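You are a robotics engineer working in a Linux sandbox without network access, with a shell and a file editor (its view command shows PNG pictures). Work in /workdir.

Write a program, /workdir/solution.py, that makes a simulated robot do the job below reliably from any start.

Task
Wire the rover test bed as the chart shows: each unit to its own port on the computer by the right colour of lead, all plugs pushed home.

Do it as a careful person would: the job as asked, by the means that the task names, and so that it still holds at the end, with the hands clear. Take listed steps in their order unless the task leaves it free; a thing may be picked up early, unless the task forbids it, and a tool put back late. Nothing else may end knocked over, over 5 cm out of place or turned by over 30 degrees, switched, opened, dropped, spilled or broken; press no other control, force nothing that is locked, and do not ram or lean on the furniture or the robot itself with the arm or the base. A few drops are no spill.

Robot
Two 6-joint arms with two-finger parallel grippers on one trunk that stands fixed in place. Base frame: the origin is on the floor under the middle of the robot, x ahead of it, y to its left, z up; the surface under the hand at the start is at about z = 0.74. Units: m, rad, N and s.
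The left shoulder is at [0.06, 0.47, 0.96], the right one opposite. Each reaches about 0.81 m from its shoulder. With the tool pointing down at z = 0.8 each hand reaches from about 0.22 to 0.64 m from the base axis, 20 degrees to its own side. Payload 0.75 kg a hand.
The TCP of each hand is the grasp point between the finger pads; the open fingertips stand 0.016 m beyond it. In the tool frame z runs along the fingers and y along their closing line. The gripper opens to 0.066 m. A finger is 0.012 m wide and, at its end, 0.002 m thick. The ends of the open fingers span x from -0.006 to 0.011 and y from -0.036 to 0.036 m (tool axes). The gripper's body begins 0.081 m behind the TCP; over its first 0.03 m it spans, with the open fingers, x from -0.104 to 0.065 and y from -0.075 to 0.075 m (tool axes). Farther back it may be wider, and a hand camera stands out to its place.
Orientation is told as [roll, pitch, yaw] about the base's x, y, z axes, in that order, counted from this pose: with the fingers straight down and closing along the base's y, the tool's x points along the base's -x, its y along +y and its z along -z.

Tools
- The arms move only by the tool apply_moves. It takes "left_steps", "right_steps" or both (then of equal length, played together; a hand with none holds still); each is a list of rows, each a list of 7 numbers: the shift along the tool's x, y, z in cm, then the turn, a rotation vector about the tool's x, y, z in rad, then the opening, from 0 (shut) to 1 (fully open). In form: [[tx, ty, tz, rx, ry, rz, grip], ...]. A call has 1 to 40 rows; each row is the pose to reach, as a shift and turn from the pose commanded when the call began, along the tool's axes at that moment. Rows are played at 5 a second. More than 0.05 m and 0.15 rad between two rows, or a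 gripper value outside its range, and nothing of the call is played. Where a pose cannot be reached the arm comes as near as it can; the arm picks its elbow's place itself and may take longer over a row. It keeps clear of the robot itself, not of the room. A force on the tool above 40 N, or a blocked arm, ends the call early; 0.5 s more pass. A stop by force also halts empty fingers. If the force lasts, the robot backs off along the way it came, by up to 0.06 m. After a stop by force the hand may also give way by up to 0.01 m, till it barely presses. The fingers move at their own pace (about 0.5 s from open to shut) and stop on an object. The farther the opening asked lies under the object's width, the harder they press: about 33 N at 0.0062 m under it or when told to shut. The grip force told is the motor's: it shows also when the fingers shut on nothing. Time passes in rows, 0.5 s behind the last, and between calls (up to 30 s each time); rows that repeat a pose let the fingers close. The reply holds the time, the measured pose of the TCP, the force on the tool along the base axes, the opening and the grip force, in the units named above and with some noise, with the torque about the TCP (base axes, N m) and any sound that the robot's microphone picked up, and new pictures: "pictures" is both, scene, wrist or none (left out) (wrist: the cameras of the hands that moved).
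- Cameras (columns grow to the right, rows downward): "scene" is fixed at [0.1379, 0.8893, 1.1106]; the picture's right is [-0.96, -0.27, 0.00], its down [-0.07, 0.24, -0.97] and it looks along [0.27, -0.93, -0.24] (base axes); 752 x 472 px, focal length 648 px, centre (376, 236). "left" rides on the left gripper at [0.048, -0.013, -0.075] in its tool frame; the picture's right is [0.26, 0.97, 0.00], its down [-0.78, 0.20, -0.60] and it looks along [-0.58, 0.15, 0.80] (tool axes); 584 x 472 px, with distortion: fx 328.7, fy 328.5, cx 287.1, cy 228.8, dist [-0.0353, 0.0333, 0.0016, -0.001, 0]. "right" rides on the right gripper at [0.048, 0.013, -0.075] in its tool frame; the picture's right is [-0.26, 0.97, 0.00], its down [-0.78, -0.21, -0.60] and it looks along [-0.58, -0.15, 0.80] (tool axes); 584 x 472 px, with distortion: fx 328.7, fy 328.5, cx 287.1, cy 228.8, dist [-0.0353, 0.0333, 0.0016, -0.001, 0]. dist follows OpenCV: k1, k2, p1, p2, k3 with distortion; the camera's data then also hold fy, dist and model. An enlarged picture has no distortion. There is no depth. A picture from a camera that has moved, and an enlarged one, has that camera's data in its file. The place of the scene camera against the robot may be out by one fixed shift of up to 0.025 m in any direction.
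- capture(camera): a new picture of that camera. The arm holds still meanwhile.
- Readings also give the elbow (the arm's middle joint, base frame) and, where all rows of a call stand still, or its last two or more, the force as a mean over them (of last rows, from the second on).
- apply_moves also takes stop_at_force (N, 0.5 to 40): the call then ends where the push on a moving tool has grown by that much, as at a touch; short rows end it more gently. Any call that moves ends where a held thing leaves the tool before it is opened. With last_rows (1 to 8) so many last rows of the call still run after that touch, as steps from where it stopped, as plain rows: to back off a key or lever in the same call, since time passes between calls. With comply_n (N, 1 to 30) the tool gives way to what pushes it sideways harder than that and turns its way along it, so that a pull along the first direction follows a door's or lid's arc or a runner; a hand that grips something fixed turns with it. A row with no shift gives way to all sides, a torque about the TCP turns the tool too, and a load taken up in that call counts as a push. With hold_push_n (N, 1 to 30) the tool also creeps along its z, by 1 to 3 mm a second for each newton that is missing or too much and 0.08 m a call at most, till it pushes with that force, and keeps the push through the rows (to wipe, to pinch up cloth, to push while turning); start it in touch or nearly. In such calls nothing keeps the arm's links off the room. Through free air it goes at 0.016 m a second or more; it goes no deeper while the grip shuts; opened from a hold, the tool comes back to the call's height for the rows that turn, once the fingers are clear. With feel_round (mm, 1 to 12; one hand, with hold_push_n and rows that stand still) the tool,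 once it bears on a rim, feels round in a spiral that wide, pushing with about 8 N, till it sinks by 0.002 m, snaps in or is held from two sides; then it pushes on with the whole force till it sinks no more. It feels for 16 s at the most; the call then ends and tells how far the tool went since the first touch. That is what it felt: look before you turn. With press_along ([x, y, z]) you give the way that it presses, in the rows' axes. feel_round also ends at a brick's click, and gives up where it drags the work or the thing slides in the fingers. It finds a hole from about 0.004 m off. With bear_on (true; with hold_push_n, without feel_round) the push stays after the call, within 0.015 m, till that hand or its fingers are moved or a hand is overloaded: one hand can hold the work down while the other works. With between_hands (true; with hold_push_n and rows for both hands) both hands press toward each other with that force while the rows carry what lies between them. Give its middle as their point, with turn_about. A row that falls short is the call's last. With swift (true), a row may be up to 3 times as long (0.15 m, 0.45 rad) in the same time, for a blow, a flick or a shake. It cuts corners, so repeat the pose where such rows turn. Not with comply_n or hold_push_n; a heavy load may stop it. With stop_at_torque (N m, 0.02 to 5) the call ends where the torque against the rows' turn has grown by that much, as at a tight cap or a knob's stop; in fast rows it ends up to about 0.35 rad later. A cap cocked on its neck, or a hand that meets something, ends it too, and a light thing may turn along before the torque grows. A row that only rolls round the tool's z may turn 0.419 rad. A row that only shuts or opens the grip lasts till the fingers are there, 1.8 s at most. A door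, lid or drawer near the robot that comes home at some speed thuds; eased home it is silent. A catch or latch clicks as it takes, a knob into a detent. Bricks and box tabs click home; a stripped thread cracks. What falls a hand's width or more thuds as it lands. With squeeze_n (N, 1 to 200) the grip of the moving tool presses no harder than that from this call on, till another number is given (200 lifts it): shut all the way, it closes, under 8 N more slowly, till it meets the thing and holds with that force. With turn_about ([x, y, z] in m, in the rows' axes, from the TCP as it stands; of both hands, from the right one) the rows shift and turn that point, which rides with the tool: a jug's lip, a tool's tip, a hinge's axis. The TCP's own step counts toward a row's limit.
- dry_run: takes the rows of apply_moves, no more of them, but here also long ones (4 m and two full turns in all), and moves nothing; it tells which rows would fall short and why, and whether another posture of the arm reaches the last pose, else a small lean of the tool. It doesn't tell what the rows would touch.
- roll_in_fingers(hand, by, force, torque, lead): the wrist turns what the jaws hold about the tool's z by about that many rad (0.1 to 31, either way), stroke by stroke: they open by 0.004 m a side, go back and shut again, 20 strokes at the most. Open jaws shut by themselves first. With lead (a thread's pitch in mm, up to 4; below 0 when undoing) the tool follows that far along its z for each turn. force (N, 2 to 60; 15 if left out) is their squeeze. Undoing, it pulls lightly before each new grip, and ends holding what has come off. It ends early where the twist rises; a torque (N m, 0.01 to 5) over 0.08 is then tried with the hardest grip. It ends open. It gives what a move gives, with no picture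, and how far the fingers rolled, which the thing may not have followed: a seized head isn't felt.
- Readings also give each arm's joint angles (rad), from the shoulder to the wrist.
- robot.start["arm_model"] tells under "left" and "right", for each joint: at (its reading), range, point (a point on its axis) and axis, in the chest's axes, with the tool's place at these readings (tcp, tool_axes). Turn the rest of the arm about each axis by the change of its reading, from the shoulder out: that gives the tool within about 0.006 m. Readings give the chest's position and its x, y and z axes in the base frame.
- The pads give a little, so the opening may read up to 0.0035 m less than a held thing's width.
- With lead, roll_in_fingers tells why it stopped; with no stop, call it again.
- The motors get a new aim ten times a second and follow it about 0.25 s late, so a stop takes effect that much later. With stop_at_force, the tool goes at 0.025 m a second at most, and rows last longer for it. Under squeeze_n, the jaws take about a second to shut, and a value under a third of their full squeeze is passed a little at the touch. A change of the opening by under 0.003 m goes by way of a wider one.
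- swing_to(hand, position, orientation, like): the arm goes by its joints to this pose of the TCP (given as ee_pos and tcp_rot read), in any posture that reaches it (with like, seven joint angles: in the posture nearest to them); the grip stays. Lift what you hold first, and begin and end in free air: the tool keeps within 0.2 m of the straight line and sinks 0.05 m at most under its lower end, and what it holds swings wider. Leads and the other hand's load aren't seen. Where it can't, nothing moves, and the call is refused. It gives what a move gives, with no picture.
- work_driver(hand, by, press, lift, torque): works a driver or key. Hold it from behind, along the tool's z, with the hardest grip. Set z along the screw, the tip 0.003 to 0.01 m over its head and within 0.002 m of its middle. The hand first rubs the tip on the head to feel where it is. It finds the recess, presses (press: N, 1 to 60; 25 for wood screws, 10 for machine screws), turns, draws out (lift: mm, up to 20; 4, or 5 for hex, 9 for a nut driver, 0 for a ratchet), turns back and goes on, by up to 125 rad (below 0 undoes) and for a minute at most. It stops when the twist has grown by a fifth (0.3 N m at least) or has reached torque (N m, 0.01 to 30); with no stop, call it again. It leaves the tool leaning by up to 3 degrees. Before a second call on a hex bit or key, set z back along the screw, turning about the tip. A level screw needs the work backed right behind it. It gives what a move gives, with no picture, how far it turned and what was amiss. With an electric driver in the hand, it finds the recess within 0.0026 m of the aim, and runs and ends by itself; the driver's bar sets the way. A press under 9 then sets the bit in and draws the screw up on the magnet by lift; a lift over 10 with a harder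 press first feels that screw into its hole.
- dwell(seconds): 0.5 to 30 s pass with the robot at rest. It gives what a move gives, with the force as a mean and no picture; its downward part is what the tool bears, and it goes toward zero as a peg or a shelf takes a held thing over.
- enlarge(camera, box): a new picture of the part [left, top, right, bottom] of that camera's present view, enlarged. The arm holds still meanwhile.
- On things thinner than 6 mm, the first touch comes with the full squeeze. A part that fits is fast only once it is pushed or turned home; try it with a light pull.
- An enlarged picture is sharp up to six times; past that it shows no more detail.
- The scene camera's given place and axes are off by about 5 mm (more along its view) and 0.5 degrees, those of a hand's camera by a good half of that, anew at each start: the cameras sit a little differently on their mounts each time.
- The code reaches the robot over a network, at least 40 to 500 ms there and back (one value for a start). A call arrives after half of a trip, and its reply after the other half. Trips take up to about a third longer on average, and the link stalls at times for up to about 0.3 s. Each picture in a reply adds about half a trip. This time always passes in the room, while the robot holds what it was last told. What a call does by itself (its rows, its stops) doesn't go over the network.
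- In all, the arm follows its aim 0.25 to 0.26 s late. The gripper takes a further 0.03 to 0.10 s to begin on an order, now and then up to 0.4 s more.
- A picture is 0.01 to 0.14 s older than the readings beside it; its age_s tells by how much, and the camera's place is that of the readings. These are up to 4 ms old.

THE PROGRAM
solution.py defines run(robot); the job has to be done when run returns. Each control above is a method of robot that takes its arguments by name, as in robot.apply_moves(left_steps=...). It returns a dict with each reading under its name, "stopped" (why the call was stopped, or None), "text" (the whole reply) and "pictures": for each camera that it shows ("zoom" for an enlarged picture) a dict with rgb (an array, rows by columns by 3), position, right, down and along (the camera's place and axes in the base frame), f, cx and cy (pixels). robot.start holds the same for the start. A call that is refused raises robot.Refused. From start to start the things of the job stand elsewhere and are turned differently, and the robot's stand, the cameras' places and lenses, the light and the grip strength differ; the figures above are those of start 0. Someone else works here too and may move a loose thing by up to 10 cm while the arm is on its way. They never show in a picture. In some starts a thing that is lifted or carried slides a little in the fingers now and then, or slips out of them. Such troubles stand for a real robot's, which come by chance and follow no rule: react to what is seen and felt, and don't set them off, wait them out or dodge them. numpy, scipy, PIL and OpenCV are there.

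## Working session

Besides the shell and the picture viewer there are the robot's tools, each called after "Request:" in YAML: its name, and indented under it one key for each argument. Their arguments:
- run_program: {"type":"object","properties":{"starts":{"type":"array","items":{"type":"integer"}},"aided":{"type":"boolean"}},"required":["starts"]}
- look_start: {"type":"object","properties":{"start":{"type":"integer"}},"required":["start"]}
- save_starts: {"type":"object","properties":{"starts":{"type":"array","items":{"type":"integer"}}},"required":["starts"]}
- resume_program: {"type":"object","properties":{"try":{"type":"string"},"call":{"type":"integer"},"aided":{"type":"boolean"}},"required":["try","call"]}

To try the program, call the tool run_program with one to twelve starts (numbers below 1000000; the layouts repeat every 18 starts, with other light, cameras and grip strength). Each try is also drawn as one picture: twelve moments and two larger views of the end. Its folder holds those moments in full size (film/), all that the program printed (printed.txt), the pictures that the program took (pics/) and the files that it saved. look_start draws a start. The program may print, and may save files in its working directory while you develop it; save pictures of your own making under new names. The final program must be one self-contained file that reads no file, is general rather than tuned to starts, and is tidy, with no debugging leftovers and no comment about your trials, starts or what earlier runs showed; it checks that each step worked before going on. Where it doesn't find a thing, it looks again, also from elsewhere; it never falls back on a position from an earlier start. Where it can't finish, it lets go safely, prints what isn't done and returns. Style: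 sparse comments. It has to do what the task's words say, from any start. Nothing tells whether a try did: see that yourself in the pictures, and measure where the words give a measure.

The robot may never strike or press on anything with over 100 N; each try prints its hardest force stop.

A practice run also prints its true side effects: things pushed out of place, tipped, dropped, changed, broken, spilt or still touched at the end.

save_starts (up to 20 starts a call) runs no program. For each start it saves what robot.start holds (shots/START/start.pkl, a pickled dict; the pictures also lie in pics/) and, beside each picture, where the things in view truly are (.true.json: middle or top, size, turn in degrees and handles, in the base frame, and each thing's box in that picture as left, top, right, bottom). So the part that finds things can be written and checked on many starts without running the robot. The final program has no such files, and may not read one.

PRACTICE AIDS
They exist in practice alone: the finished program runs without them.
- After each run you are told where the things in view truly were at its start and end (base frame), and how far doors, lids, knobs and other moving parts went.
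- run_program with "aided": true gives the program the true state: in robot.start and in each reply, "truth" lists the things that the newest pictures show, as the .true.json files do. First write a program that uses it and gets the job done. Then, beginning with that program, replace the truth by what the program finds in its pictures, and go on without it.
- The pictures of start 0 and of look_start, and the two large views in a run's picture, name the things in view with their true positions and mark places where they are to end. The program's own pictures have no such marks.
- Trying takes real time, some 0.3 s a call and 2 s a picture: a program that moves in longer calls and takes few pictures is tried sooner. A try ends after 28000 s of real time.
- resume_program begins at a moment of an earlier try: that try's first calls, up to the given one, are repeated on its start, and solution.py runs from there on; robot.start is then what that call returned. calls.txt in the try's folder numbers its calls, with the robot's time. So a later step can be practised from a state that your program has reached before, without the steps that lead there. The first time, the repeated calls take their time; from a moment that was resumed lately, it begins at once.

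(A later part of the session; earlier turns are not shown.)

```bash
cd /workdir; sed -n 1,420p dev/c_job.py
```

```text
Move = namedtuple("Move", "cost arm lean plug socket spot")
LEANS = np.arange(24, 46, 3) * DEG
RELAY_LEANS = np.arange(-18, 46, 6) * DEG
CARRY_Z, LEAD_LENGTH, TOW_LENGTH = 66.0, 355.0, 265.0
FLAT_GRIP = 14.5  # a narrower grip holds a plug that is on its side


def seat(socket, x=0.0):
    return pose((x, socket.y, SOCKET_Z))


def upright(plug):
    """The plug's pose without its roll."""
    left = unit(np.cross(EZ, plug[:3, 0]))
    return pose(plug[:3, 3], np.c_[plug[:3, 0], left, np.cross(plug[:3, 0], left)])


def gripping(plug, lean, place=(-15, 0, 1)):
    return upright(plug) @ hand_pose(place, 0, lean)


def backed_off(tool, distance=55):
    return tool @ pose(-distance * EZ)


def lifted(plug):
    return pose((CARRY_Z - plug[2, 3]) * EZ) @ plug @ pose(-15 * EX)


def beneath(plug, socket):
    """Whether a plug in the socket would bar the hand from a loose one."""
    x, y, _ = apply(plug, MIDDLE)
    return x > -72 and abs(y - socket.y) < 45


def covering(colour, plug):
    """A cost for a loose plug that would end under a lead, or inside its loop, once that lead is wired."""
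    left, right = (apply(seat(socket), REAR)[:2] for socket in CHART[colour])
    depth, t = np.sqrt((LEAD_LENGTH ** 2 - (left - right)[1] ** 2) / 5), np.linspace(0, 1, 30)[:, None]
    loop = left + (3 - 2 * t) * t * t * (right - left) - 4 * t * (1 - t) * (depth, 0)
    loop = np.vstack([left + (200, 0), loop, right + (200, 0)]).astype(np.float32)
    inside = cv2.pointPolygonTest(loop, apply(plug, MIDDLE)[:2].tolist(), True)
    return (inside > -10) + np.clip(3 - abs(inside) / 12, 0, 2) + 10 * any(beneath(plug, s) for s in CHART[colour])


def towed(other, y):
    """Where a lead's loose end comes to lie when its other plug is carried along the bed as far as y."""
    way = (-85, y, 7) - apply(other, REAR)
    drag = max(0, np.linalg.norm(way) - TOW_LENGTH)
    turn = 0.8 * wrap(np.arctan2(-way[1], -way[0]) - heading(other)) * (1 - np.exp(-drag / 30))
    return pose(apply(other, REAR) + drag * unit(way), (heading(other) + turn) * EZ) @ pose(-REAR)


class Wiring:
    def __init__(self, robot):
        self.arms = [Arm(robot, "left"), Arm(robot, "right")]
        self.loose = {colour: [] for colour in CHART}
        self.cables = {colour: np.zeros((0, 3)) for colour in CHART}
        self.plugged, self.in_work = [], None
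        self.failures = dict.fromkeys(SOCKETS, 0)

    # Looking

    def stand(self, arm, place=(240, 310, 1090), yaw=-50, lean=-10):
        """Takes an empty hand to a pose of the base frame, given as for the left side."""
        target = inverse(arm.bed) @ hand_pose(np.multiply(place, (1, arm.sign, 1)), yaw * arm.sign * DEG, lean * DEG)
        if np.abs(target - arm.tool).max() > 15 or arm.opening < FULL_OPENING:
            arm.opening = FULL_OPENING
            arm.travel(target, pace=40)

    def prepare(self):
        for arm in sorted(self.arms, key=lambda arm: -arm.sign * arm.tool[1, 3]):
            self.stand(arm, (310, 360, 1020), 0, 0)
        middle = 0
        for arm in self.arms:
            for spot in (((380, 480, 870), 20, 0), ((300, 420, 930), 0, -25), ((300, 200, 930), -20, -25),
                         ((340, 520, 870), 40, -15)):
                self.stand(arm, *spot)
                if calibrate_camera(arm):
                    break
            for x, y, z in ((370, 100, 900), (360, 30, 920), (370, 200, 900), (320, 100, 980), (320, 250, 980)):
                self.stand(arm, (x, max(0, y + arm.sign * middle), z), -10, 10)
                if first_sight(arm):
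                    break
            else:
                raise Trouble("the test bed was not found")
            middle = arm.bed[1, 3]
            self.note_obstacles(arm)
            for y, yaw, lean in ((100, -10, 40), (240, 10, 15)):
                target = hand_pose((-70, y * arm.sign, 75), yaw * arm.sign * DEG, lean * DEG)
                if arm.strain(target) < np.inf:
                    arm.travel(target)
                    self.look(arm)
            self.stand(arm)

    def note_obstacles(self, *arms):
        plugs = [tuple(apply(seat(socket), [(-55, -9, -9), (0, 9, 7)])) for socket in self.plugged]
        for arm in arms:
            arm.obstacles = [PLATE] + CASES + FITTINGS + SURROUNDINGS + plugs

    def seated(self):
        return [(socket.colour, seat(socket)) for socket in self.plugged]

    def look(self, arm):
        view = arm.look()
        sight_bed(arm, view, self.seated())
        return view

    def hide_seated(self, view, camera):
        for colour, plug in self.seated():
            hide_plug(view, view.free, inverse(camera) @ plug, colour, 3)

    def looks_empty(self, socket, sights, least=0.6):
        body = apply(seat(socket), np.mgrid[-24:-3:4, -4:5:4, :1].reshape(3, -1).T)
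        shares = [(sample(view.tint(socket.colour), view.project(points)) > 0.3).mean()
                  for view, points in ((view, apply(inverse(camera), body)) for view, camera in sights)
                  if view.shows(points).all()]
        return max(shares, default=1) < least

    def note_plugs(self, sights):
        """Brings the loose plugs and their cables up to date with some pictures and their cameras."""
        def shown(points):
            rows = [view.shows(apply(inverse(camera), points)) for view, camera in sights]
            return np.array(rows, bool).reshape(len(sights), len(points))

        for view, camera in sights:
            self.hide_seated(view, camera)
        for colour, sockets in CHART.items():
            found = [(score - np.linalg.norm((camera - plug)[:3, 3]) / 1500, plug)
                     for view, camera in sights for score, plug in find_plugs(view, camera, colour)]
            unseen = [plug for plug in self.loose[colour]
                      if not shown(apply(plug, corners((-45, -14, 0), (5, 14, 7)))).all(1).any()]
            plugs = []
            for plug in [plug for _, plug in sorted(found, key=lambda item: -item[0])] + unseen:
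                if all(apart(plug, other) > 22 for other in plugs):
                    plugs.append(plug)
            self.loose[colour] = plugs[:sum(socket not in self.plugged for socket in sockets)]
            cable = [self.cables[colour][~shown(self.cables[colour]).any(0)]]
            self.cables[colour] = np.vstack(cable + [cable_points(view, camera, colour) for view, camera in sights])
            if len(plugs) != len(self.loose[colour]): trace("EXTRA", colour, [(s, offset(p) / U) for s, p in found]) #D

    def missing(self, colour):
        return sum(socket not in self.plugged for socket in CHART[colour]) - len(self.loose[colour])

    def look_closer(self, plug):
        around = apply(plug, corners((-50, -20, 0), (15, 20, 7)))
        arms = [arm for arm in self.arms if arm.shows(around, arm.tool)]
        self.note_plugs([(arm.look(apply(plug, MIDDLE), 4), arm.camera) for arm in arms])

    def survey(self):
        for arm in self.arms:
            self.stand(arm)
        sights = [(self.look(arm), arm.camera) for arm in self.arms]
        for socket in [socket for socket in self.plugged if self.looks_empty(socket, sights)]:
            self.check(socket)
        before = dict(self.loose)
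        self.note_plugs(sights)
        doubtful = [plug for colour in CHART for plug in self.loose[colour] if self.crowding(plug, colour) > 2]
        for plug in doubtful + [plug for colour in CHART if self.missing(colour) for plug in before[colour]]:
            self.look_closer(plug)
        trace("survey", max(arm.reply["time"] for arm in self.arms), *[f"{c[0]}({p[0,3]:.0f},{p[1,3]:.0f},{heading(p)/DEG:.0f})" for c in CHART for p in self.loose[c]], [c for c in CHART if self.missing(c)])

    def search(self):
        """Looks from other places till no plug is missing; tells whether one was."""
        needed = any(self.missing(colour) for colour in CHART)
        spots = (((330, 380, 1020), 10, 0), ((330, 110, 1000), -25, 0), ((260, 150, 1020), -20, -22),
                 ((280, 430, 1020), 15, -22), ((420, 470, 1000), 25, 0), ((380, 230, 920), 0, 0))
        for spot, arm in itertools.product(spots, self.arms):
            if any(self.missing(colour) for colour in CHART):
                trace("search", arm.side, spot)
                self.stand(arm, *spot)
                self.note_plugs([(self.look(arm), arm.camera)])
                self.stand(arm)
        return needed

    def sight_held(self, arm, colour):
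        """Measures how the plug sits in the fingers and where the bed is; gives the bed's fit."""
        if arm.width < 10:
            raise Trouble("the plug has slipped out")
        view = arm.look(apply(arm.tool @ arm.held, (0, 0, 2)), 1.7)
        image, everywhere = view.cutout(colour), np.ones_like(view.grey)
        ahead = unit(arm.held[:3, 0] * (1, 0, 1))
        expected = inverse(arm.mount) @ pose(arm.held[:3, 3] * (1, 0, 1), np.c_[ahead, EY, np.cross(ahead, EY)])
        for span, pitches in ((3, (0,)), (8, range(-30, 31, 6))):
            fit = fit_plug(view, image, everywhere, expected, weights(3, 0.5, 3, 0.01, 0.15, 0.01), span,
                           [pitch * DEG * EY for pitch in pitches])
            if fit.share > 0.75:
                break
        trace("  held", fit.count, fit.share, apply(inverse(arm.mount @ fit.pose), PINCH), rotvec(inverse(expected) @ fit.pose) / DEG, view=view, fits=[fit], data=dict(colour=colour, expected=expected))
        if fit.share < 0.55:
            raise Trouble("the plug does not sit well in the fingers")
        arm.held = arm.mount @ fit.pose
        return sight_bed(arm, view, self.seated() + [(colour, arm.tool @ arm.held)])

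    # Planning

    def pick_cost(self, arm, plug, lean):
        tool = gripping(plug, lean)
        cost = arm.strain(tool)
        if cost == np.inf or np.inf in (arm.strain(backed_off(tool)), arm.strain(gripping(lifted(plug), lean))):
            return np.inf
        points = apply(tool, hand_points(PICK_OPENING))
        for other in itertools.chain(*self.loose.values()):
            if 10 < apart(plug, other) < 130:
                cost += max(0, 4 - box_distance(apply(inverse(other), points), (-36, -8.5, -7), (8, 8.5, 7)).min())
        return 0.6 * cost

    def socket_costs(self, arm, socket):
        costs = [max(arm.strain(gripping(seat(socket, x), lean)) for x in (-45, 0)) for lean in LEANS]
        reached = [arm.joints_for(gripping(seat(socket, 10), lean), np.zeros(6)) is not None for lean in LEANS]
        return np.where(reached, costs + ((LEANS - 32 * DEG) / 0.3) ** 2, np.inf)

    def direct_move(self, plug, socket, socket_costs):
        best = Move(np.inf, None, None, plug, socket, None)
        options = [(cost, arm, lean) for arm in self.arms for lean, cost in zip(LEANS, socket_costs[arm])]
        for cost, arm, lean in sorted(options, key=lambda option: option[0]):
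            if cost < best.cost - 0.1:
                cost += self.pick_cost(arm, plug, lean)
                best = Move(cost, arm, lean, plug, socket, None) if cost < best.cost else best
        return best

    def other_end(self, plug, socket):
        ends = [seat(other) for other in CHART[socket.colour] if other in self.plugged]
        ends += [other for other in self.loose[socket.colour] if apart(plug, other) > 20]
        return ends[0] if ends else None

    def crowding(self, plug, colour):
        """A cost for other leads that lie close to a plug."""
        cables = np.vstack([self.cables[other] for other in CHART if other != colour])
        gap = box_distance(apply(inverse(plug), cables), (-30, -8, -20), (0, 8, 20)).min(initial=99)
        return np.clip(25 - gap, 0, 25) / 10

    def relay_move(self, plug, socket, socket_costs):
        """Lays the plug down where it can be taken better."""
        picks = [(self.pick_cost(arm, plug, lean) + abs(lean - 0.3), arm, lean)
                 for arm in self.arms for lean in RELAY_LEANS]
        picks = sorted((pick for pick in picks if pick[0] < np.inf), key=lambda pick: pick[0])
        other, spots = self.other_end(plug, socket), []
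        for x, y, yaw in itertools.product((-75, -100, -130, -165), range(-330, 331, 30), (-35, 0, 35)):
            spot = lying((x, y, 7), yaw * DEG)
            cost = (apart(spot, plug) + apart(spot, seat(socket))) / 200 + self.crowding(spot, socket.colour)
            if other is not None:
                cost += max(0, apart(spot, other) - 290) / 15 + max(0, 80 - apart(spot, other)) / 10
            spots.append((cost + abs(yaw) / 100, spot))
        best = Move(np.inf, None, None, plug, socket, None)
        for cost, spot in sorted(spots, key=lambda item: item[0])[:150]:
            if not picks or cost + picks[0][0] > best.cost - 0.5:
                break
            onward = None
            for pick, arm, lean in picks:
                total = cost + pick + (onward or 0)
                total += self.pick_cost(arm, spot, lean) if total < best.cost else 0
                if total < best.cost and onward is None:
                    middle = abs(apply(arm.bed, spot[:3, 3])[1])
                    onward = min(self.direct_move(spot, socket, socket_costs).cost, 15 + middle / 20)
                    total += onward
                if total < best.cost:
                    best = Move(total, arm, lean, plug, socket, spot)
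        return best

    def hindrance(self, first, later):
        """A cost for wiring one lead before another."""
        left, right = (socket.y for socket in CHART[first])
        cost = sum(covering(first, plug) for plug in self.loose[later])
        if left - right > 0.5 * LEAD_LENGTH:  # a wide arc sweeps its half of the table
            cost += sum(1.5 * (plug[1, 3] * left > 0) for plug in self.loose[later])
        return cost * (1.5 if left * CHART[later][0].y < 0 else 1)

    def lead_costs(self):
        """For each lead, how much the leads will hinder each other at best if it is wired next."""
        colours = [colour for colour in CHART if any(socket not in self.plugged for socket in CHART[colour])]
        cover = {pair: self.hindrance(*pair) for pair in itertools.permutations(colours, 2)}
        costs = dict.fromkeys(colours, np.inf)
        for order in itertools.permutations(colours):
            cost = sum(cover[pair] for pair in itertools.combinations(order, 2)) - 6 * (order[0] == self.in_work)
            costs[order[0]] = min(costs[order[0]], cost)
        return costs

    def order_cost(self, plug, socket):
        """A cost for what this move would do to the lead's other end."""
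        other = self.other_end(plug, socket)
        if other is None:
            return 30
        if len(self.loose[socket.colour]) == 1:
            return 0
        side = np.sign((plug - other)[:3, 3] @ np.cross(EZ, plug[:3, 0] + other[:3, 0] + 0.7 * EX))
        crossed = (side > 0) != (socket == CHART[socket.colour][0])
        passing = np.clip(80 - side * (socket.y - other[1, 3]), 0, 100) / 20
        left = towed(other, socket.y)
        return 4 + 10 * crossed + passing + apart(left, other) / 200 + 4 * beneath(left, socket)

    def plan(self, plug, socket, aside=False):
        costs = {arm: self.socket_costs(arm, socket) for arm in self.arms}
        move = self.direct_move(plug, socket, costs)
        if aside or move.cost > min(cost.min() for cost in costs.values()) + 8:
            relay = self.relay_move(plug, socket, costs)
            move = relay if aside or relay.cost < move.cost else move
        trace("plan", socket.colour, socket.label, socket.y, move.arm and move.arm.side, move.cost, move.lean and move.lean / DEG, offset(plug) / U, None if move.spot is None else offset(move.spot) / U)
        return move

    def choose(self):
        lead_costs = self.lead_costs()
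        pairs = [(plug, socket) for socket in SOCKETS if socket not in self.plugged for plug in self.loose[socket.colour]]
        pairs.sort(key=lambda pair: lead_costs[pair[1].colour] + self.order_cost(*pair) + 3 * self.failures[pair[1]])
        trace("order", {c: round(float(v), 1) for c, v in lead_costs.items()}, *[f"{s.colour[0]}{p[1,3]:.0f}>{s.y}:{self.order_cost(p, s):.1f}" for p, s in pairs[:4]])
        for plug, socket in pairs:
            barred = [pair for pair in pairs if pair[0] is not plug and beneath(pair[0], socket)]
            move = self.plan(*barred[0], aside=True) if barred else self.plan(plug, socket)
            if move.arm:
                return move
        return None

    # Handling

    def approach(self, move):
        """Brings the hand over the plug; gives the move anew for where the plug lies now, and the picture."""
        arm, colour = move.arm, move.socket.colour
        for _ in range(3):
            arm.travel(backed_off(gripping(move.plug, move.lean), 50 / np.cos(move.lean)))
            view = self.look(arm)
            self.hide_seated(view, arm.camera)
            found = [plug for _, plug in find_plugs(view, arm.camera, colour) if apart(plug, move.plug) < 60]
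            plug = min(found, key=lambda plug: apart(plug, move.plug), default=None)
            if plug is None: trace("  NOTFOUND", view=view, data=dict(colour=colour, camera=arm.camera, plug=move.plug)) #D
            plug = refit_plug(view, arm.camera, move.plug, colour) if plug is None else plug
            if plug is None:
                raise Trouble(f"the {colour} plug is not where it was seen")
            trace("  hover", offset(inverse(move.plug) @ plug) / U)
            if apart(plug, move.plug) < 20 and abs(wrap(heading(plug) - heading(move.plug))) < 0.3:
                return move._replace(plug=plug), view
            self.loose[colour] = [plug if other is move.plug else other for other in self.loose[colour]]
            move = self.plan(plug, move.socket, move.spot is not None)
            if move.arm is not arm:
                break
        raise Trouble(f"the {colour} plug has moved")

    def part_leads(self, move, view):
        """Where another lead may hang over the plug, comes down with shut fingers and spreads them under it."""
        arm, T = move.arm, inverse(move.arm.camera) @ upright(move.plug)
        leads, outside = np.any(view.other_leads(move.socket.colour), 0), np.ones_like(view.grey)
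        cover(view, outside, apply(T, np.vstack([corners((-30, -22, 7), (-8, 22, 7)), corners((-48, -24, 36), (-14, 24, 36))])), 1)
        if (leads * view.free * (outside == 0)).sum() < 40:
            return False
        gaps = cv2.distanceTransform((~leads).astype(np.uint8), cv2.DIST_L2, 5) * T[2, 3] / view.f

        def room(y):
            return min(4, sample(gaps, view.project(apply(T, np.linspace((-20, y, 8), (-28, y, 36), 12)))).min())

        sides = sorted((0, 6, -6, 12, -12), key=lambda y: abs(y) / 12 - room(y))
        y, z = sides[self.failures[move.socket] % 2], 12 + 4.8 * abs(np.sin(move.lean))
        trace("  parting", y, [round(float(room(y)), 1) for y in sides])
        arm.set_opening(0)
        stops = [gripping(move.plug, move.lean, place) for place in ((-24, y, 38), (-17, y, z), (-17, 0, z))]
        arm.go(*stops[:2], pace=5)
        miss = arm.settle(stops[1], PINCH, (3, 3, 1.5), 2)
        miss2 = arm.settle(stops[2], PINCH, (3, 3, 1.5), 2)
        trace("  parted", miss, miss2)
        arm.set_opening(PICK_OPENING + 4)
        return True

    def caught_lead(self, arm, colour):
        """Whether another lead runs between the fingers: it then crosses their rim an odd number of times."""
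        view, up = arm.look(), TIP_OUTER + 40 * REAR_SLOPE
        ends = [on_finger(np.multiply(point, (1, 0.5, 1)), side, arm.width) for point, side in
                ((up, 1), (TIP_OUTER, 1), (TIP_OUTER, -1), (up, -1))]
        rim = view.project(apply(inverse(arm.mount), np.vstack([np.linspace(a, b, 60) for a, b in zip(ends, ends[1:])])))
        crossings = [(np.diff(np.convolve(sample(lead.astype(np.float32), rim), np.ones(5)) > 2.5).sum() // 2)
                     for lead in view.other_leads(colour)]
        for x in rim: cv2.circle(view.rgb, tuple(x.astype(int).tolist()), 1, (255, 0, 255)) #D
        trace("  caught", np.array(crossings), view=view)
        return any(count % 2 for count in crossings)

    def shut_on(self, arm, target, above):
        arm.opening = PICK_OPENING
        arm.go(backed_off(target, above), target, pace=4)
        miss = arm.settle(target, PINCH, (1.5, 1.5, 1), 3)
        arm.set_opening(0)
        trace("  grip", miss, arm.width, arm.force)

    def grasp(self, move, above):
        """Finds the plug from close by and shuts the fingers on it, coming from that far above."""
        arm, colour = move.arm, move.socket.colour
        plug = refit_plug(arm.look(apply(move.plug, MIDDLE), 2), arm.camera, move.plug, colour)
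        if plug is None:
            raise Trouble(f"the {colour} plug is not seen well")
        place = ((-15, -18, -13)[self.failures[move.socket] % 3], 0, 1 + (self.crowding(plug, colour) > 1.2) * 1.5)
        self.shut_on(arm, gripping(plug, move.lean, place), above)
        if not 11.5 < arm.width < 18:
            raise Trouble(f"the fingers did not close on the {colour} plug alone")
        return plug

    def pull_free(self, move, view):
        """Draws a plug back by its cable, out from under what lies on it."""
        arm, colour = move.arm, move.socket.colour
        tail = lying(apply(move.plug, 1.25 * REAR) * (1, 1, 0) + 4.5 * EZ, heading(move.plug))
        target = gripping(tail, move.lean)
        ways = [pose(tail[:3, :3] @ (x, y, 0)) for x, y in ((-50, 0), (-35, 35), (-35, -35), (-10, 40), (-10, -40))]
        way = min(ways, key=lambda way: self.crowding(way @ move.plug, colour) + arm.strain(way @ target) / 4)
        trace("  PULL FREE", way[:3, 3])
        self.part_leads(move._replace(plug=tail), view)
        self.shut_on(arm, target, 10)
        arm.go(pose(5 * EZ) @ target, pose(5 * EZ) @ way @ target, pace=8, touching=True)
        self.let_go(arm)

    def pick(self, move, view):
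        arm = move.arm
        covered = self.part_leads(move, view)
        if not covered:
            arm.opening = 44
            arm.go(backed_off(gripping(move.plug, move.lean), 28), pace=12)
        plug = upright(self.grasp(move, 12 if covered else 14))
        if covered and self.caught_lead(arm, move.socket.colour):
            raise Trouble("another lead lies between the fingers")
        arm.held = inverse(arm.tool) @ plug
        arm.go(plug @ pose((-5, 0, 8)) @ inverse(arm.held), lifted(plug) @ inverse(arm.held), pace=15)
        if arm.width < FLAT_GRIP:
            raise Trouble("the plug has slipped out" if arm.width < 11.5 else "the plug lay on its side")

    def let_go(self, arm):
        arm.held = None
```

```bash
cd /workdir; sed -n 420,640p dev/c_job.py
```

```text
        arm.held = None
        arm.set_opening(max(arm.opening, PICK_OPENING))
        if arm.tool[2, 3] < 100:
            ways = backed_off(arm.tool), pose((-20, 0, 45)) @ arm.tool, pose(30 * EZ) @ arm.tool
            arm.go(next((T for T in ways if arm.strain(T) < np.inf), ways[-1]), pace=12, touching=True)

    def lay(self, arm, spot):
        if arm.tool[2, 3] > 40:
            arm.travel(pose((CARRY_Z - 7) * EZ) @ spot @ inverse(arm.held), pace=20)
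        arm.go(pose(12 * EZ) @ spot @ inverse(arm.held), pace=15)
        arm.go(pose((1.5 if arm.width > FLAT_GRIP else 14) * EZ) @ spot @ inverse(arm.held), pace=5, touching=True)
        self.let_go(arm)

    def tow(self, move):
        """Carries the plug past its socket where that draws the lead's other end to a better place."""
        arm, colour = move.arm, move.socket.colour
        other, onward = self.loose[colour][0], next(socket for socket in CHART[colour] if socket != move.socket)
        wired = [c for c in CHART if all(socket in self.plugged for socket in CHART[c])]
        socket_costs = {arm: self.socket_costs(arm, onward) for arm in self.arms}

        def target(y):
            return pose((-46, y, CARRY_Z)) @ inverse(arm.held)

        def cost(y):
            left = towed(other, y)
            hindrance = sum(covering(c, left) for c in wired) + self.crowding(left, colour) / 2
            reach = min(5, self.direct_move(left, onward, socket_costs).cost / 2)
            return hindrance + reach + abs(y - move.socket.y) / 100 + arm.strain(target(y)) / 10

        ys = move.socket.y + np.sign(move.socket.y - other[1, 3]) * np.arange(0, 176, 25)
        y = min(ys, key=cost)
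        trace("  tow", y, offset(towed(other, y)) / U, np.array([cost(y) for y in ys]))
        if y != move.socket.y:
            arm.travel(target(y), pace=20)

    def push(self, arm, socket, aside):
        """Pushes the plug on, harder step by step, till it snaps home or proves to stand on the rim."""
        length = TIPS[socket.colour][0]
        arm.heard, depth = "", max(-length - 1, (arm.tool @ arm.held)[0, 3])
        for force in (0, 1.5, 4, 7, 10, 13, 16, 19, 19):
            target = pose(aside) @ seat(socket, depth + 2.5) @ inverse(arm.held)
            arm.press(target, apply(arm.held, length * EX), force)
            depth = (arm.tool @ arm.held)[0, 3]
            trace("  push", force, offset(inverse(seat(socket)) @ arm.tool @ arm.held) / U, arm.force, arm.heard)
            LOG.append((arm.side, arm.q, arm.aim_q, arm.friction.copy(), arm.force, arm.reply[arm.side + "_wrist_torque"], arm.chain.forward(arm.q)[1])) #D
            if "snap" in arm.heard or np.linalg.norm(arm.force) > 31 or (force > 5 and depth < -(length + 2.5) / 2):
                break
        arm.follow([arm.q], touching=True)
        return "snap" in arm.heard

    def plug_in(self, arm, socket):
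        colour, length = socket.colour, TIPS[socket.colour][0]

        def before(gap, aside=(0, 0, 0)):
            return pose(aside) @ seat(socket, -length - gap) @ inverse(arm.held)

        arm.travel(before(38, (CARRY_Z - SOCKET_Z) * EZ), pace=20)
        for aside in np.array([(0, 0, 0), (0, 0, 0), (0, 0, 1.2), (0, 0, -1.2), (0, 1.2, 0), (0, -1.2, 0)]):
            arm.go(before(22))
            fit = self.sight_held(arm, colour)
            if apply(inverse(arm.held), PINCH)[0] > -8 or arm.joints_for(before(-length - 5), arm.q) is None:
                raise Trouble(f"the {colour} plug has slid in the fingers")
            if not fit or socket_share(fit, socket) < 0.6:
                trace("  SOCKET POOR", fit and socket_share(fit, socket))
            arm.go(before(6, aside), pace=5)
            self.sight_held(arm, colour)
            was = offset(inverse(seat(socket)) @ arm.tool @ arm.held @ pose(length * EX)) / U #D
            miss = arm.settle(before(2.5, aside), apply(arm.held, length * EX), (1.5, 0.55, 0.55), 6)
            trace("  settled", was, miss, arm.q)
            if self.push(arm, socket, aside):
                break
            trace("  NOSNAP")
            arm.go(pose(-5 * EX) @ arm.tool, before(5), pace=3, touching=True)
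        else:
            raise Trouble(f"the {colour} plug did not go into {socket.label}")
        self.plugged.append(socket)
        self.let_go(arm)
        self.note_obstacles(*self.arms)

    def viewer(self, socket):
        """An arm whose camera shows the socket well, moved there if need be."""
        around = apply(seat(socket), corners((-40, -16, -12), (0, 16, 12)))

        def slant(arm, tool):
            return abs(unit((tool @ arm.mount - seat(socket))[:3, 3])[1]) if arm.shows(around, tool) else np.inf

        arm = min(self.arms, key=lambda arm: slant(arm, arm.tool))
        if slant(arm, arm.tool) > 0.65:
            arm = max(self.arms, key=lambda arm: arm.sign * (arm.bed @ seat(socket))[1, 3])
            self.stand(*[other for other in self.arms if other is not arm])
            tools = [seat(socket) @ pose(turn=-arm.sign * yaw * DEG * EZ) @ hand_pose((-x, 0, 200), 0, 0)
                     for yaw in (15, 30, 0, 45) for x in (130, 90)]
            arm.travel(min(tools, key=lambda tool: arm.strain(tool) + slant(arm, tool)))
        return arm

    def inspect(self, socket):
        """How far the plug stands out of its socket; None where it is not in it."""
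        arm = self.viewer(socket)
        view = arm.look(apply(seat(socket), (-10, 0, 0)), np.linalg.norm((arm.camera - seat(socket))[:3, 3]) / 100)
        sighted = sight_bed(arm, view, self.seated())
        bed, image = sighted.pose if sighted else inverse(arm.camera), view.cutout(socket.colour)
        fits = [fit_plug(view, image, view.only(socket.colour).free, bed @ seat(socket, x),
                         weights(3, 0.1, 0.02, 0.04, 0.05, 0.05)) for x in (0, -4, -8)]
        fit = max(fits, key=lambda fit: fit.count)
        trace("  inspect", socket.label, arm.side, fit.count, fit.share, offset(inverse(bed @ seat(socket)) @ fit.pose) / U, view=view, fits=[fit] + [sighted] * bool(sighted), data=dict(colour=socket.colour, camera=inverse(bed), plug=seat(socket)))
        if self.looks_empty(socket, [(view, inverse(bed))], 0.3):
            return None
        return -(inverse(bed) @ fit.pose)[0, 3]

    def check(self, socket):
        """Tells whether the plug is home; one that stands out is pushed in again."""
        gap = self.inspect(socket)
        if gap is not None and gap < 3:
            return True
        print(f"The {socket.colour} plug is not home in {socket.label} on the {socket.unit}.")
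        self.plugged.remove(socket)
        self.note_obstacles(*self.arms)
        for arm in self.arms:
            self.stand(arm)
        if gap is not None:
            self.push_again(socket, gap)
        return False

    def push_again(self, socket, gap):
        options = [(cost, arm, lean) for arm in self.arms for lean, cost in zip(LEANS, self.socket_costs(arm, socket))]
        move = Move(*min(options, key=lambda option: option[0]), seat(socket, -gap), socket, None)
        arm = move.arm
        arm.opening = PICK_OPENING + 4
        arm.travel(backed_off(gripping(move.plug, move.lean)))
        self.look(arm)
        arm.go(backed_off(gripping(move.plug, move.lean), 22))
        self.look(arm)
        plug = self.grasp(move, 12)
        arm.held = inverse(arm.tool) @ seat(socket, plug[0, 3])
        if self.push(arm, socket, (0, 0, 0)):
            self.plugged.append(socket)
            self.let_go(arm)
            self.note_obstacles(*self.arms)
        else:
            arm.go(pose(-30 * EX) @ arm.tool, pace=3, touching=True)
            self.plug_in(arm, socket)
        self.stand(arm)

    def carry_out(self, move):
        arm, colour = move.arm, move.socket.colour
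        try:
            self.in_work = colour
            move, view = self.approach(move)
            if self.failures[move.socket] % 4 == 2:
                self.pull_free(move, view)
                self.failures[move.socket] += 1
                return
            self.pick(move, view)
            self.loose[colour] = [plug for plug in self.loose[colour] if apart(plug, move.plug) > 25]
            if move.spot is None:
                if self.loose[colour]:
                    self.tow(move)
                self.plug_in(arm, move.socket)
            else:
                self.lay(arm, move.spot)
                self.loose[colour].append(move.spot)
        except Trouble:
            self.failures[move.socket] += 1
            raise

    def recover(self, arm):
        arm.follow([arm.q], touching=True)
        if arm.held is not None and arm.width > 10:
            plug = arm.tool @ arm.held
            spots = [lying((min(plug[0, 3] - 14, x), plug[1, 3] + y * arm.sign, 7), heading(plug))
                     for y in (0, 40, 80, -40) for x in (-95, -70, -120)]
            spots = [spot for spot in spots if arm.strain(pose(3 * EZ) @ spot @ inverse(arm.held)) < np.inf]
            if spots:
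                return self.lay(arm, spots[0])
        self.let_go(arm)

    def step(self):
        """Does the next thing that is needed; tells whether there may be more to do."""
        self.survey()
        if len(self.plugged) == len(SOCKETS):
            return not all(self.check(socket) for socket in sorted(SOCKETS, key=lambda socket: abs(socket.y)))
        move = self.choose()
        if move is None or self.missing(move.socket.colour) or not self.plugged:
            if self.search():
                move = self.choose()
        if move is not None:
            self.carry_out(move)
        return move is not None

    def wire(self):
        self.prepare()
        for _ in range(30):
            if sum(self.failures.values()) > 9: break #D
            try:
                if not self.step():
                    break
            except Trouble as trouble:
                print(f"Trying again: {trouble}.")
                trace("TROUBLE", trouble)
                for arm in self.arms:
                    if arm.tool[2, 3] < 200:
                        self.recover(arm)
        for arm in self.arms:
            self.stand(arm)


def run(robot):
    import time; t0 = time.time() #D
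    job = Wiring(robot)
    try:
        job.wire()
    finally:
        pickle.dump(LOG, open("log.pkl", "wb")) #D
        print(len(job.plugged), "plugged", round(time.time() - t0), "s real", round(time.process_time()), "cpu") #D
```

```bash
cd /workdir; cat dev/c_arm.py dev/c_dbg.py
```

```text
JOINTS = [0, 1, 3, 4, 5, 6]


class Chain:
    """Kinematics of one arm in the base frame."""

    def __init__(self, model, chest):
        points = np.array(model["point"])[JOINTS] * 1000
        upper = points[2] - points[1]
        self.limits = np.array(model["range"])[JOINTS]
        mirror = -np.sign(model["axis"][0][2])
        self.signs = np.array([mirror, 1, 1, mirror, 1, mirror])
        self.shoulder = points[1] + chest
        self.upper, self.fore = np.linalg.norm(upper), np.linalg.norm(points[4] - points[2])
        self.hand = np.linalg.norm(np.array(model["tcp"]) * 1000 - points[4])
        self.bend = np.arctan2(upper @ np.cross(model["axis"][1], EZ), upper[2]) - model["at"][1]

    def forward(self, q):
        R, place, axes, points = np.eye(3), self.shoulder, [], []
        angles = q * self.signs + (0, self.bend, -self.bend, 0, 0, 0)
        for axis, angle, link in zip((-EZ, EY, EY, -EZ, EY, -EZ), angles, (0, self.upper, self.fore, 0, self.hand, 0)):
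            axes.append(R @ axis)
            points.append(place)
            R = R @ cv2.Rodrigues(axis * angle)[0]
            place = place + link * R[:, 2]
        return pose(place, R), np.c_[np.cross(axes, place - points), axes].T * self.signs

    def solve(self, target):
        """The elbow-up postures for a pose, without regard to the joints' limits."""
        x, y, z = apply(target, -self.hand * EZ) - self.shoulder
        cosine = (x * x + y * y + z * z - self.upper ** 2 - self.fore ** 2) / (2 * self.upper * self.fore)
        waist, elbow = np.arctan2(y, x), np.arccos(np.clip(cosine, -1, 1))
        shoulder = np.arctan2(np.hypot(x, y), z) - np.arctan2(np.sin(elbow), self.upper / self.fore + np.cos(elbow))
        R = pose(turn=-(shoulder + elbow) * EY) @ pose(turn=-waist * EZ) @ target
        wrists = [(-np.arctan2(s * R[1, 2], s * R[0, 2]), s * np.arccos(np.clip(R[2, 2], -1, 1)),
                   -np.arctan2(s * R[2, 1], -s * R[2, 0])) for s in (1, -1)]
        return [self.signs * (-waist, shoulder - self.bend, elbow + self.bend, *wrist) for wrist in wrists]

    def room(self, q):
        """How far a posture is from a joint's limit or from a stretched elbow."""
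        left = np.minimum(q - self.limits[:, 0], self.limits[:, 1] - q) * (1, 1, 1, 0.25, 1, 0.25)
        return min(left.min(), (q[2] - self.bend - 0.2) / 3)

    def place(self, position, q):
        """Brings the tool to a position by the first three joints."""
        q = q.copy()
        for _ in range(8):
            T, J = self.forward(q)
            J = J[:3, :3]
            q[:3] += np.linalg.solve(J.T @ J + 100 * np.eye(3), J.T @ (position - T[:3, 3]))
        return q


class Trouble(Exception):
    """A step did not work."""


class Arm:
    """One arm, moved in the bed frame.

    A Kalman filter holds the bed's pose, the joints' fixed errors and their passing slack. Each joint
    trails its aim by lag + band in the direction of its travel; both are learnt and made up for.
    """

    SLACK = np.array([0.15, 0.15, 0.2, 0.8, 0.5, 0.8]) * DEG
    STIFFNESS = np.array([70, 260, 190, 27, 72, 20]) * 1000.0  # N mm per rad
    STAND = (-300, -700, 0), (182, 700, 833)

    def __init__(self, robot, side):
        self.robot, self.side, self.sign = robot, side, 1 if side == "left" else -1
        self.chain = Chain(robot.start["arm_model"][side], np.array(robot.start["chest position"]) * 1000)
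        self.heard = ""
        self.read(robot.start)
        self.aim, self.aim_q = self.chain.forward(self.q)[0], self.q.copy()
        self.opening, self.held, self.obstacles = FULL_OPENING, None, []
        picture = robot.start["pictures"][side]
        self.lens = View(picture)
        axes = Rotation.from_matrix(np.array([picture[key] for key in ("right", "down", "along")]).T).as_matrix()
        self.mount = inverse(self.aim) @ pose(np.array(picture["position"]) * 1000, axes)
        self.bed, self.errors, self.slack = np.eye(4), np.zeros(6), np.zeros(6)
        self.doubt = np.diag(np.r_[40, 40, 8, 0.004, 0.004, 0.1, np.array([1, 1, 1, 2, 2, 2]) * DEG, self.SLACK] ** 2)
        self.friction = np.c_[np.zeros(6), (0.0055, 0.011, 0.007, 0.0025, 0.002, 0.0045)]
        self.friction_doubt = np.array([np.diag([0.01, 0.2 * band]) ** 2 for band in self.friction[:, 1]])

    def read(self, reply):
        self.reply = reply
        self.heard += str(reply.get("heard", ""))
        self.width = reply[self.side + "_grip_width"] * 1000
        self.force = np.array(reply[self.side + "_contact_force"])
        q = np.array(reply[self.side + "_joint angles"])[JOINTS]
        T, J = self.chain.forward(q)
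        turn = Rotation.from_euler("xyz", reply[self.side + "_tcp_rot"]).as_matrix() @ DOWN
        error = np.r_[np.array(reply[self.side + "_ee_pos"]) * 1000 - T[:3, 3], rotvec(turn @ T[:3, :3].T)]
        W = weights(0.1, 0.1, 0.1, 0.002, 0.002, 0.002)
        self.q = q + np.linalg.solve(J.T @ W @ J + np.eye(6) / 0.0007 ** 2, J.T @ W @ error)

    def tool_at(self, q):
        return inverse(self.bed) @ self.chain.forward(q + self.errors + self.slack)[0]

    @property
    def tool(self):
        return self.tool_at(self.q)

    @property
    def camera(self):
        return self.tool @ self.mount

    def joints_for(self, target, near):
        postures = [q - self.errors - self.slack for q in self.chain.solve(self.bed @ target)]
        return min((q for q in postures if self.chain.room(q) > 0.025), default=None,
                   key=lambda q: np.abs(q - near).sum() + 20 * np.abs(q[[3, 5]]).clip(2.3).sum())

    def clearance(self, tool, width):
        points = hand_points(width)
        if self.held is not None:
            points = np.vstack([points, apply(self.held, corners((-28, -8, -7), (8, 8, 7)))])
        points = apply(tool, points)
        gaps = [box_distance(apply(self.bed, points), *self.STAND).min()]
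        if self.obstacles:
            gaps.append(box_distance(points[:, None], *np.swapaxes(self.obstacles, 0, 1)).min())
        return min(gaps)

    def strain(self, tool):
        """The cost of working at a pose: 0 where it is easy, infinite where it is barred."""
        q = self.joints_for(tool, np.zeros(6))
        room = -1 if q is None else self.chain.room(q)
        if room < 0.045 or self.clearance(tool, PICK_OPENING) < 1:
            return np.inf
        return (max(0, 0.13 - room) / 0.06) ** 2 + (max(0, 0.4 - abs(q[4])) / 0.15) ** 2

    def bed_jacobian(self):
        T, J = self.chain.forward(self.q + self.errors + self.slack)
        J[:3] += np.cross(J[3:].T, self.bed[:3, 3] - T[:3, 3]).T
        J = -np.kron(np.eye(2), self.bed[:3, :3].T) @ J
        return np.c_[np.eye(6), J, J]

    def expect_bed(self):
        """The bed's pose in the camera frame and how firmly that is known."""
        H = self.bed_jacobian()
        return inverse(self.camera), np.linalg.inv(H @ self.doubt @ H.T + np.diag([0.1] * 3 + [1e-6] * 3))

    def learn_bed(self, fit):
        H = self.bed_jacobian()
        noise = np.linalg.inv(fit.information / 8 + 1e-9 * np.eye(6))
        gain = self.doubt @ H.T @ np.linalg.inv(H @ self.doubt @ H.T + noise)
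        bed, errors, slack, step = self.bed, self.errors, self.slack, np.zeros(18)
        for _ in range(3):
            step = gain @ (offset(self.camera @ fit.pose) + H @ step)
            self.bed, self.errors, self.slack = moved(bed, step), errors + step[6:12], slack + step[12:]
        self.doubt -= gain @ H @ self.doubt

    def loosen(self, share):
        keep = np.r_[np.ones(12), 1 - share * np.ones(6)]
        self.slack = self.slack * keep[12:]
        self.doubt = self.doubt * np.outer(keep, keep)
        self.doubt[12:, 12:] += np.diag((1 - keep[12:] ** 2) * self.SLACK ** 2)

    def learn_friction(self, travel, way, run):
        for j, P in enumerate(self.friction_doubt):
            P[0, 0] += (0.0002 + 0.004 * np.abs(travel)[:3].sum()) ** 2
            h = np.array([1, way[j]])
            miss = self.aim_q[j] - self.q[j] - h @ self.friction[j]
            if way[j] and (run[j] > 0.004 or travel[j] * way[j] > 0.0005 or miss * way[j] > 0):
                gain = P @ h / (h @ P @ h + (0.0015 + 0.02 * min(run[j], 0.1)) ** 2)
                self.friction[j] += gain * np.clip(miss, -0.03, 0.03)
                P -= np.outer(gain, h @ P)
        self.friction[:, 1] = np.clip(self.friction[:, 1], 0, 0.03)

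    def play(self, aims):
        """Sends joint aims as rows; tells whether they all ran."""
        before, whole = self.q, True
        for first in range(0, len(aims), 40):
            poses = [self.chain.forward(q)[0] for q in aims[first:first + 40]]
            grip = self.opening / FULL_OPENING
            rows = [(offset(inverse(self.aim) @ T) / (10, 10, 10, 1, 1, 1)).tolist() + [grip] for T in poses]
            try:
                reply = self.robot.apply_moves(**{self.side + "_steps": rows}, pictures="none")
            except self.robot.Refused as refusal:
                raise Trouble(f"a move was refused ({refusal})") from None
            self.read(reply)
            self.aim = poses[-1]
            if reply["stopped"] or "short by" in reply["text"]:
                trace("STOP", reply["stopped"], [l for l in reply["text"].split("\n") if "short by" in l])
                self.aim, self.friction[:, 0], whole = self.chain.forward(self.q)[0], 0, False
                self.friction_doubt[:, 0, 0] += 0.015 ** 2
                break
        self.aim_q = min(self.chain.solve(self.aim), key=lambda q: np.abs(wrap(q - self.q)).sum())
        self.aim_q = self.q + wrap(self.aim_q - self.q)
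        travel = np.abs(self.q - before)
        self.loosen(1 - np.exp(-travel / 0.3 - travel.sum() / 2))
        return whole

    def follow(self, path, touching=False, load=0.0):
        """Runs along joint readings, aiming ahead of each joint by what its friction holds back."""
        lag, band = self.friction.T
        aims, before, way, run = [self.aim_q], self.q, np.zeros(6), np.zeros(6)
        for last, q in zip([before] + path, path):
            now = np.where(np.abs(q - last) > 0.00025, np.sign(q - last), way)
            way, run = now, np.where(now == way, run, 0) + np.abs(q - last)
            aim = q + lag + way * band + load
            gap = offset(inverse(self.chain.forward(aims[-1])[0]) @ self.chain.forward(aim)[0])
            n = 1 + int(max(np.linalg.norm(gap[:3]) / 45, np.linalg.norm(gap[3:]) / 0.135))
            aims += list(np.linspace(aims[-1], aim, n + 1)[1:])
        if not self.play(aims[1:] + aims[-1:]):
            raise Trouble("the arm was stopped on its way")
        if not touching:
            self.learn_friction(self.q - before, way, run)

    def route(self, targets, pace):
        path, known = [self.q], self.errors + self.slack
        for target in targets:
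            start, goal = path[-1], self.joints_for(target, path[-1])
            if goal is None:
                raise Trouble("a pose is out of reach")
            a, b = (self.chain.forward(q + known)[0][:3, 3] for q in (start, goal))
            n = 1 + int(max(np.linalg.norm(b - a) / pace, np.abs(goal - start).max() / 0.12))
            for t in np.arange(1, n + 1) / n:
                path.append(self.chain.place(a + t * (b - a), start + t * (goal - start) + known) - known)
        return path[1:]

    def go(self, *targets, pace=8.0, touching=False):
        self.follow(self.route(targets, pace), touching)

    def press(self, target, point, force):
        """Aims past a pose in such a way that a point of the tool pushes along the bed's x and not sideways."""
        T, J = self.chain.forward(self.q)
        push = force * self.bed[:3, 0]
        torques = J.T @ np.r_[push, np.cross(T[:3, :3] @ point, push)]
        self.follow(self.route([target], 4), True, torques / self.STIFFNESS)

    def travel(self, target, pace=32.0):
        """Goes to a pose by the lowest way that keeps clear of the bed."""
        ends, width = (self.tool, target), max(self.width, self.opening)
        wanted = min(10, *(self.clearance(T, width) - 1 for T in ends))
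        for lift in (0, 25, 60, 120):
            stops = [pose((-0.4 * lift, 0, lift)) @ T for T in ends if lift and T[2, 3] < 200]
            path = self.route([T for T in stops if self.joints_for(T, self.q) is not None] + [target], pace)
            if all(self.chain.room(q) > 0.01 and self.clearance(self.tool_at(q), width) >= wanted for q in path):
                return self.follow(path)
        raise Trouble("there is no clear way")

    def settle(self, target, point, within, tries):
        """Corrects till a point of the tool lies where the target puts it."""
        for _ in range(tries):
            if (np.abs(apply(self.tool, point) - apply(target, point)) < within).all():
                break
            self.go(target, pace=4)
        return apply(self.tool, point) - apply(target, point)

    def set_opening(self, opening):
        self.opening = opening
        self.play([self.aim_q])

    def look(self, at=None, zoom=1.0):
        """A picture of the whole view, or enlarged about a point of the bed frame."""
        if at is None:
            view = View(self.robot.capture(camera=self.side)["pictures"][self.side])
        else:
            half = self.lens.size / zoom / 2
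            middle = np.clip(self.lens.project(apply(inverse(self.camera), at)), half, self.lens.size - half)
            box = np.r_[middle - half, middle + half].round().astype(int).tolist()
            view = View(self.robot.enlarge(camera=self.side, box=box)["pictures"]["zoom"])
        return self.mask_fingers(view)

    def shows(self, points, tool):
        return self.mask_fingers(self.lens).shows(apply(inverse(tool @ self.mount), points)).all()

    def mask_fingers(self, view):
        view.free[:] = 1
        for side, part in itertools.product((1, -1), (FINGER, KNUCKLE)):
            cover(view, view.free, apply(inverse(self.mount), on_finger(part, side, self.width)), 1.0)
        return view


import pickle, os
np.set_printoptions(precision=1, suppress=True, linewidth=200)
COUNT = [0]
U = np.array([1, 1, 1, DEG, DEG, DEG])
LOG = []
def fmt(a):
    return f"{a:.2f}" if isinstance(a, (float, np.floating)) else str(a)
def trace(*a, view=None, fits=(), data=None):
    tag = ""
    if view is not None:
        COUNT[0] += 1
        tag = f"#{COUNT[0]}"
        os.makedirs("dbg", exist_ok=True)
        im = (255 * (view.rgb[..., ::-1].clip(0) / 255) ** .7).astype("u1").copy()
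        im[view.free < .5] //= 2
        for f in fits:
            for x, m in zip(np.clip(view.project(apply(f.pose, f.outline[:, :3])), -999, 9999), f.matched):
                cv2.circle(im, tuple((x * 8).astype(int).tolist()), 8, (255, 255, 0) if m else (255, 0, 255), -1, 16, 3)
        cv2.imwrite(f"dbg/{COUNT[0]:03d}.jpg", im[::-1, ::-1], [1, 88])
        if data is not None:
            pickle.dump(dict(data, poses=[f.pose for f in fits], raw=view.raw, free=np.packbits(view.free > .5)), open(f"dbg/{COUNT[0]:03d}.pkl", "wb"))
    print(tag, *[fmt(x) for x in a], file=open('log.txt', 'a'))
_init = View.__init__
def _new(self, picture):
    _init(self, picture)
    self.raw = dict(picture, rgb=cv2.imencode(".png", np.ascontiguousarray(picture["rgb"]))[1])
View.__init__ = _new
```

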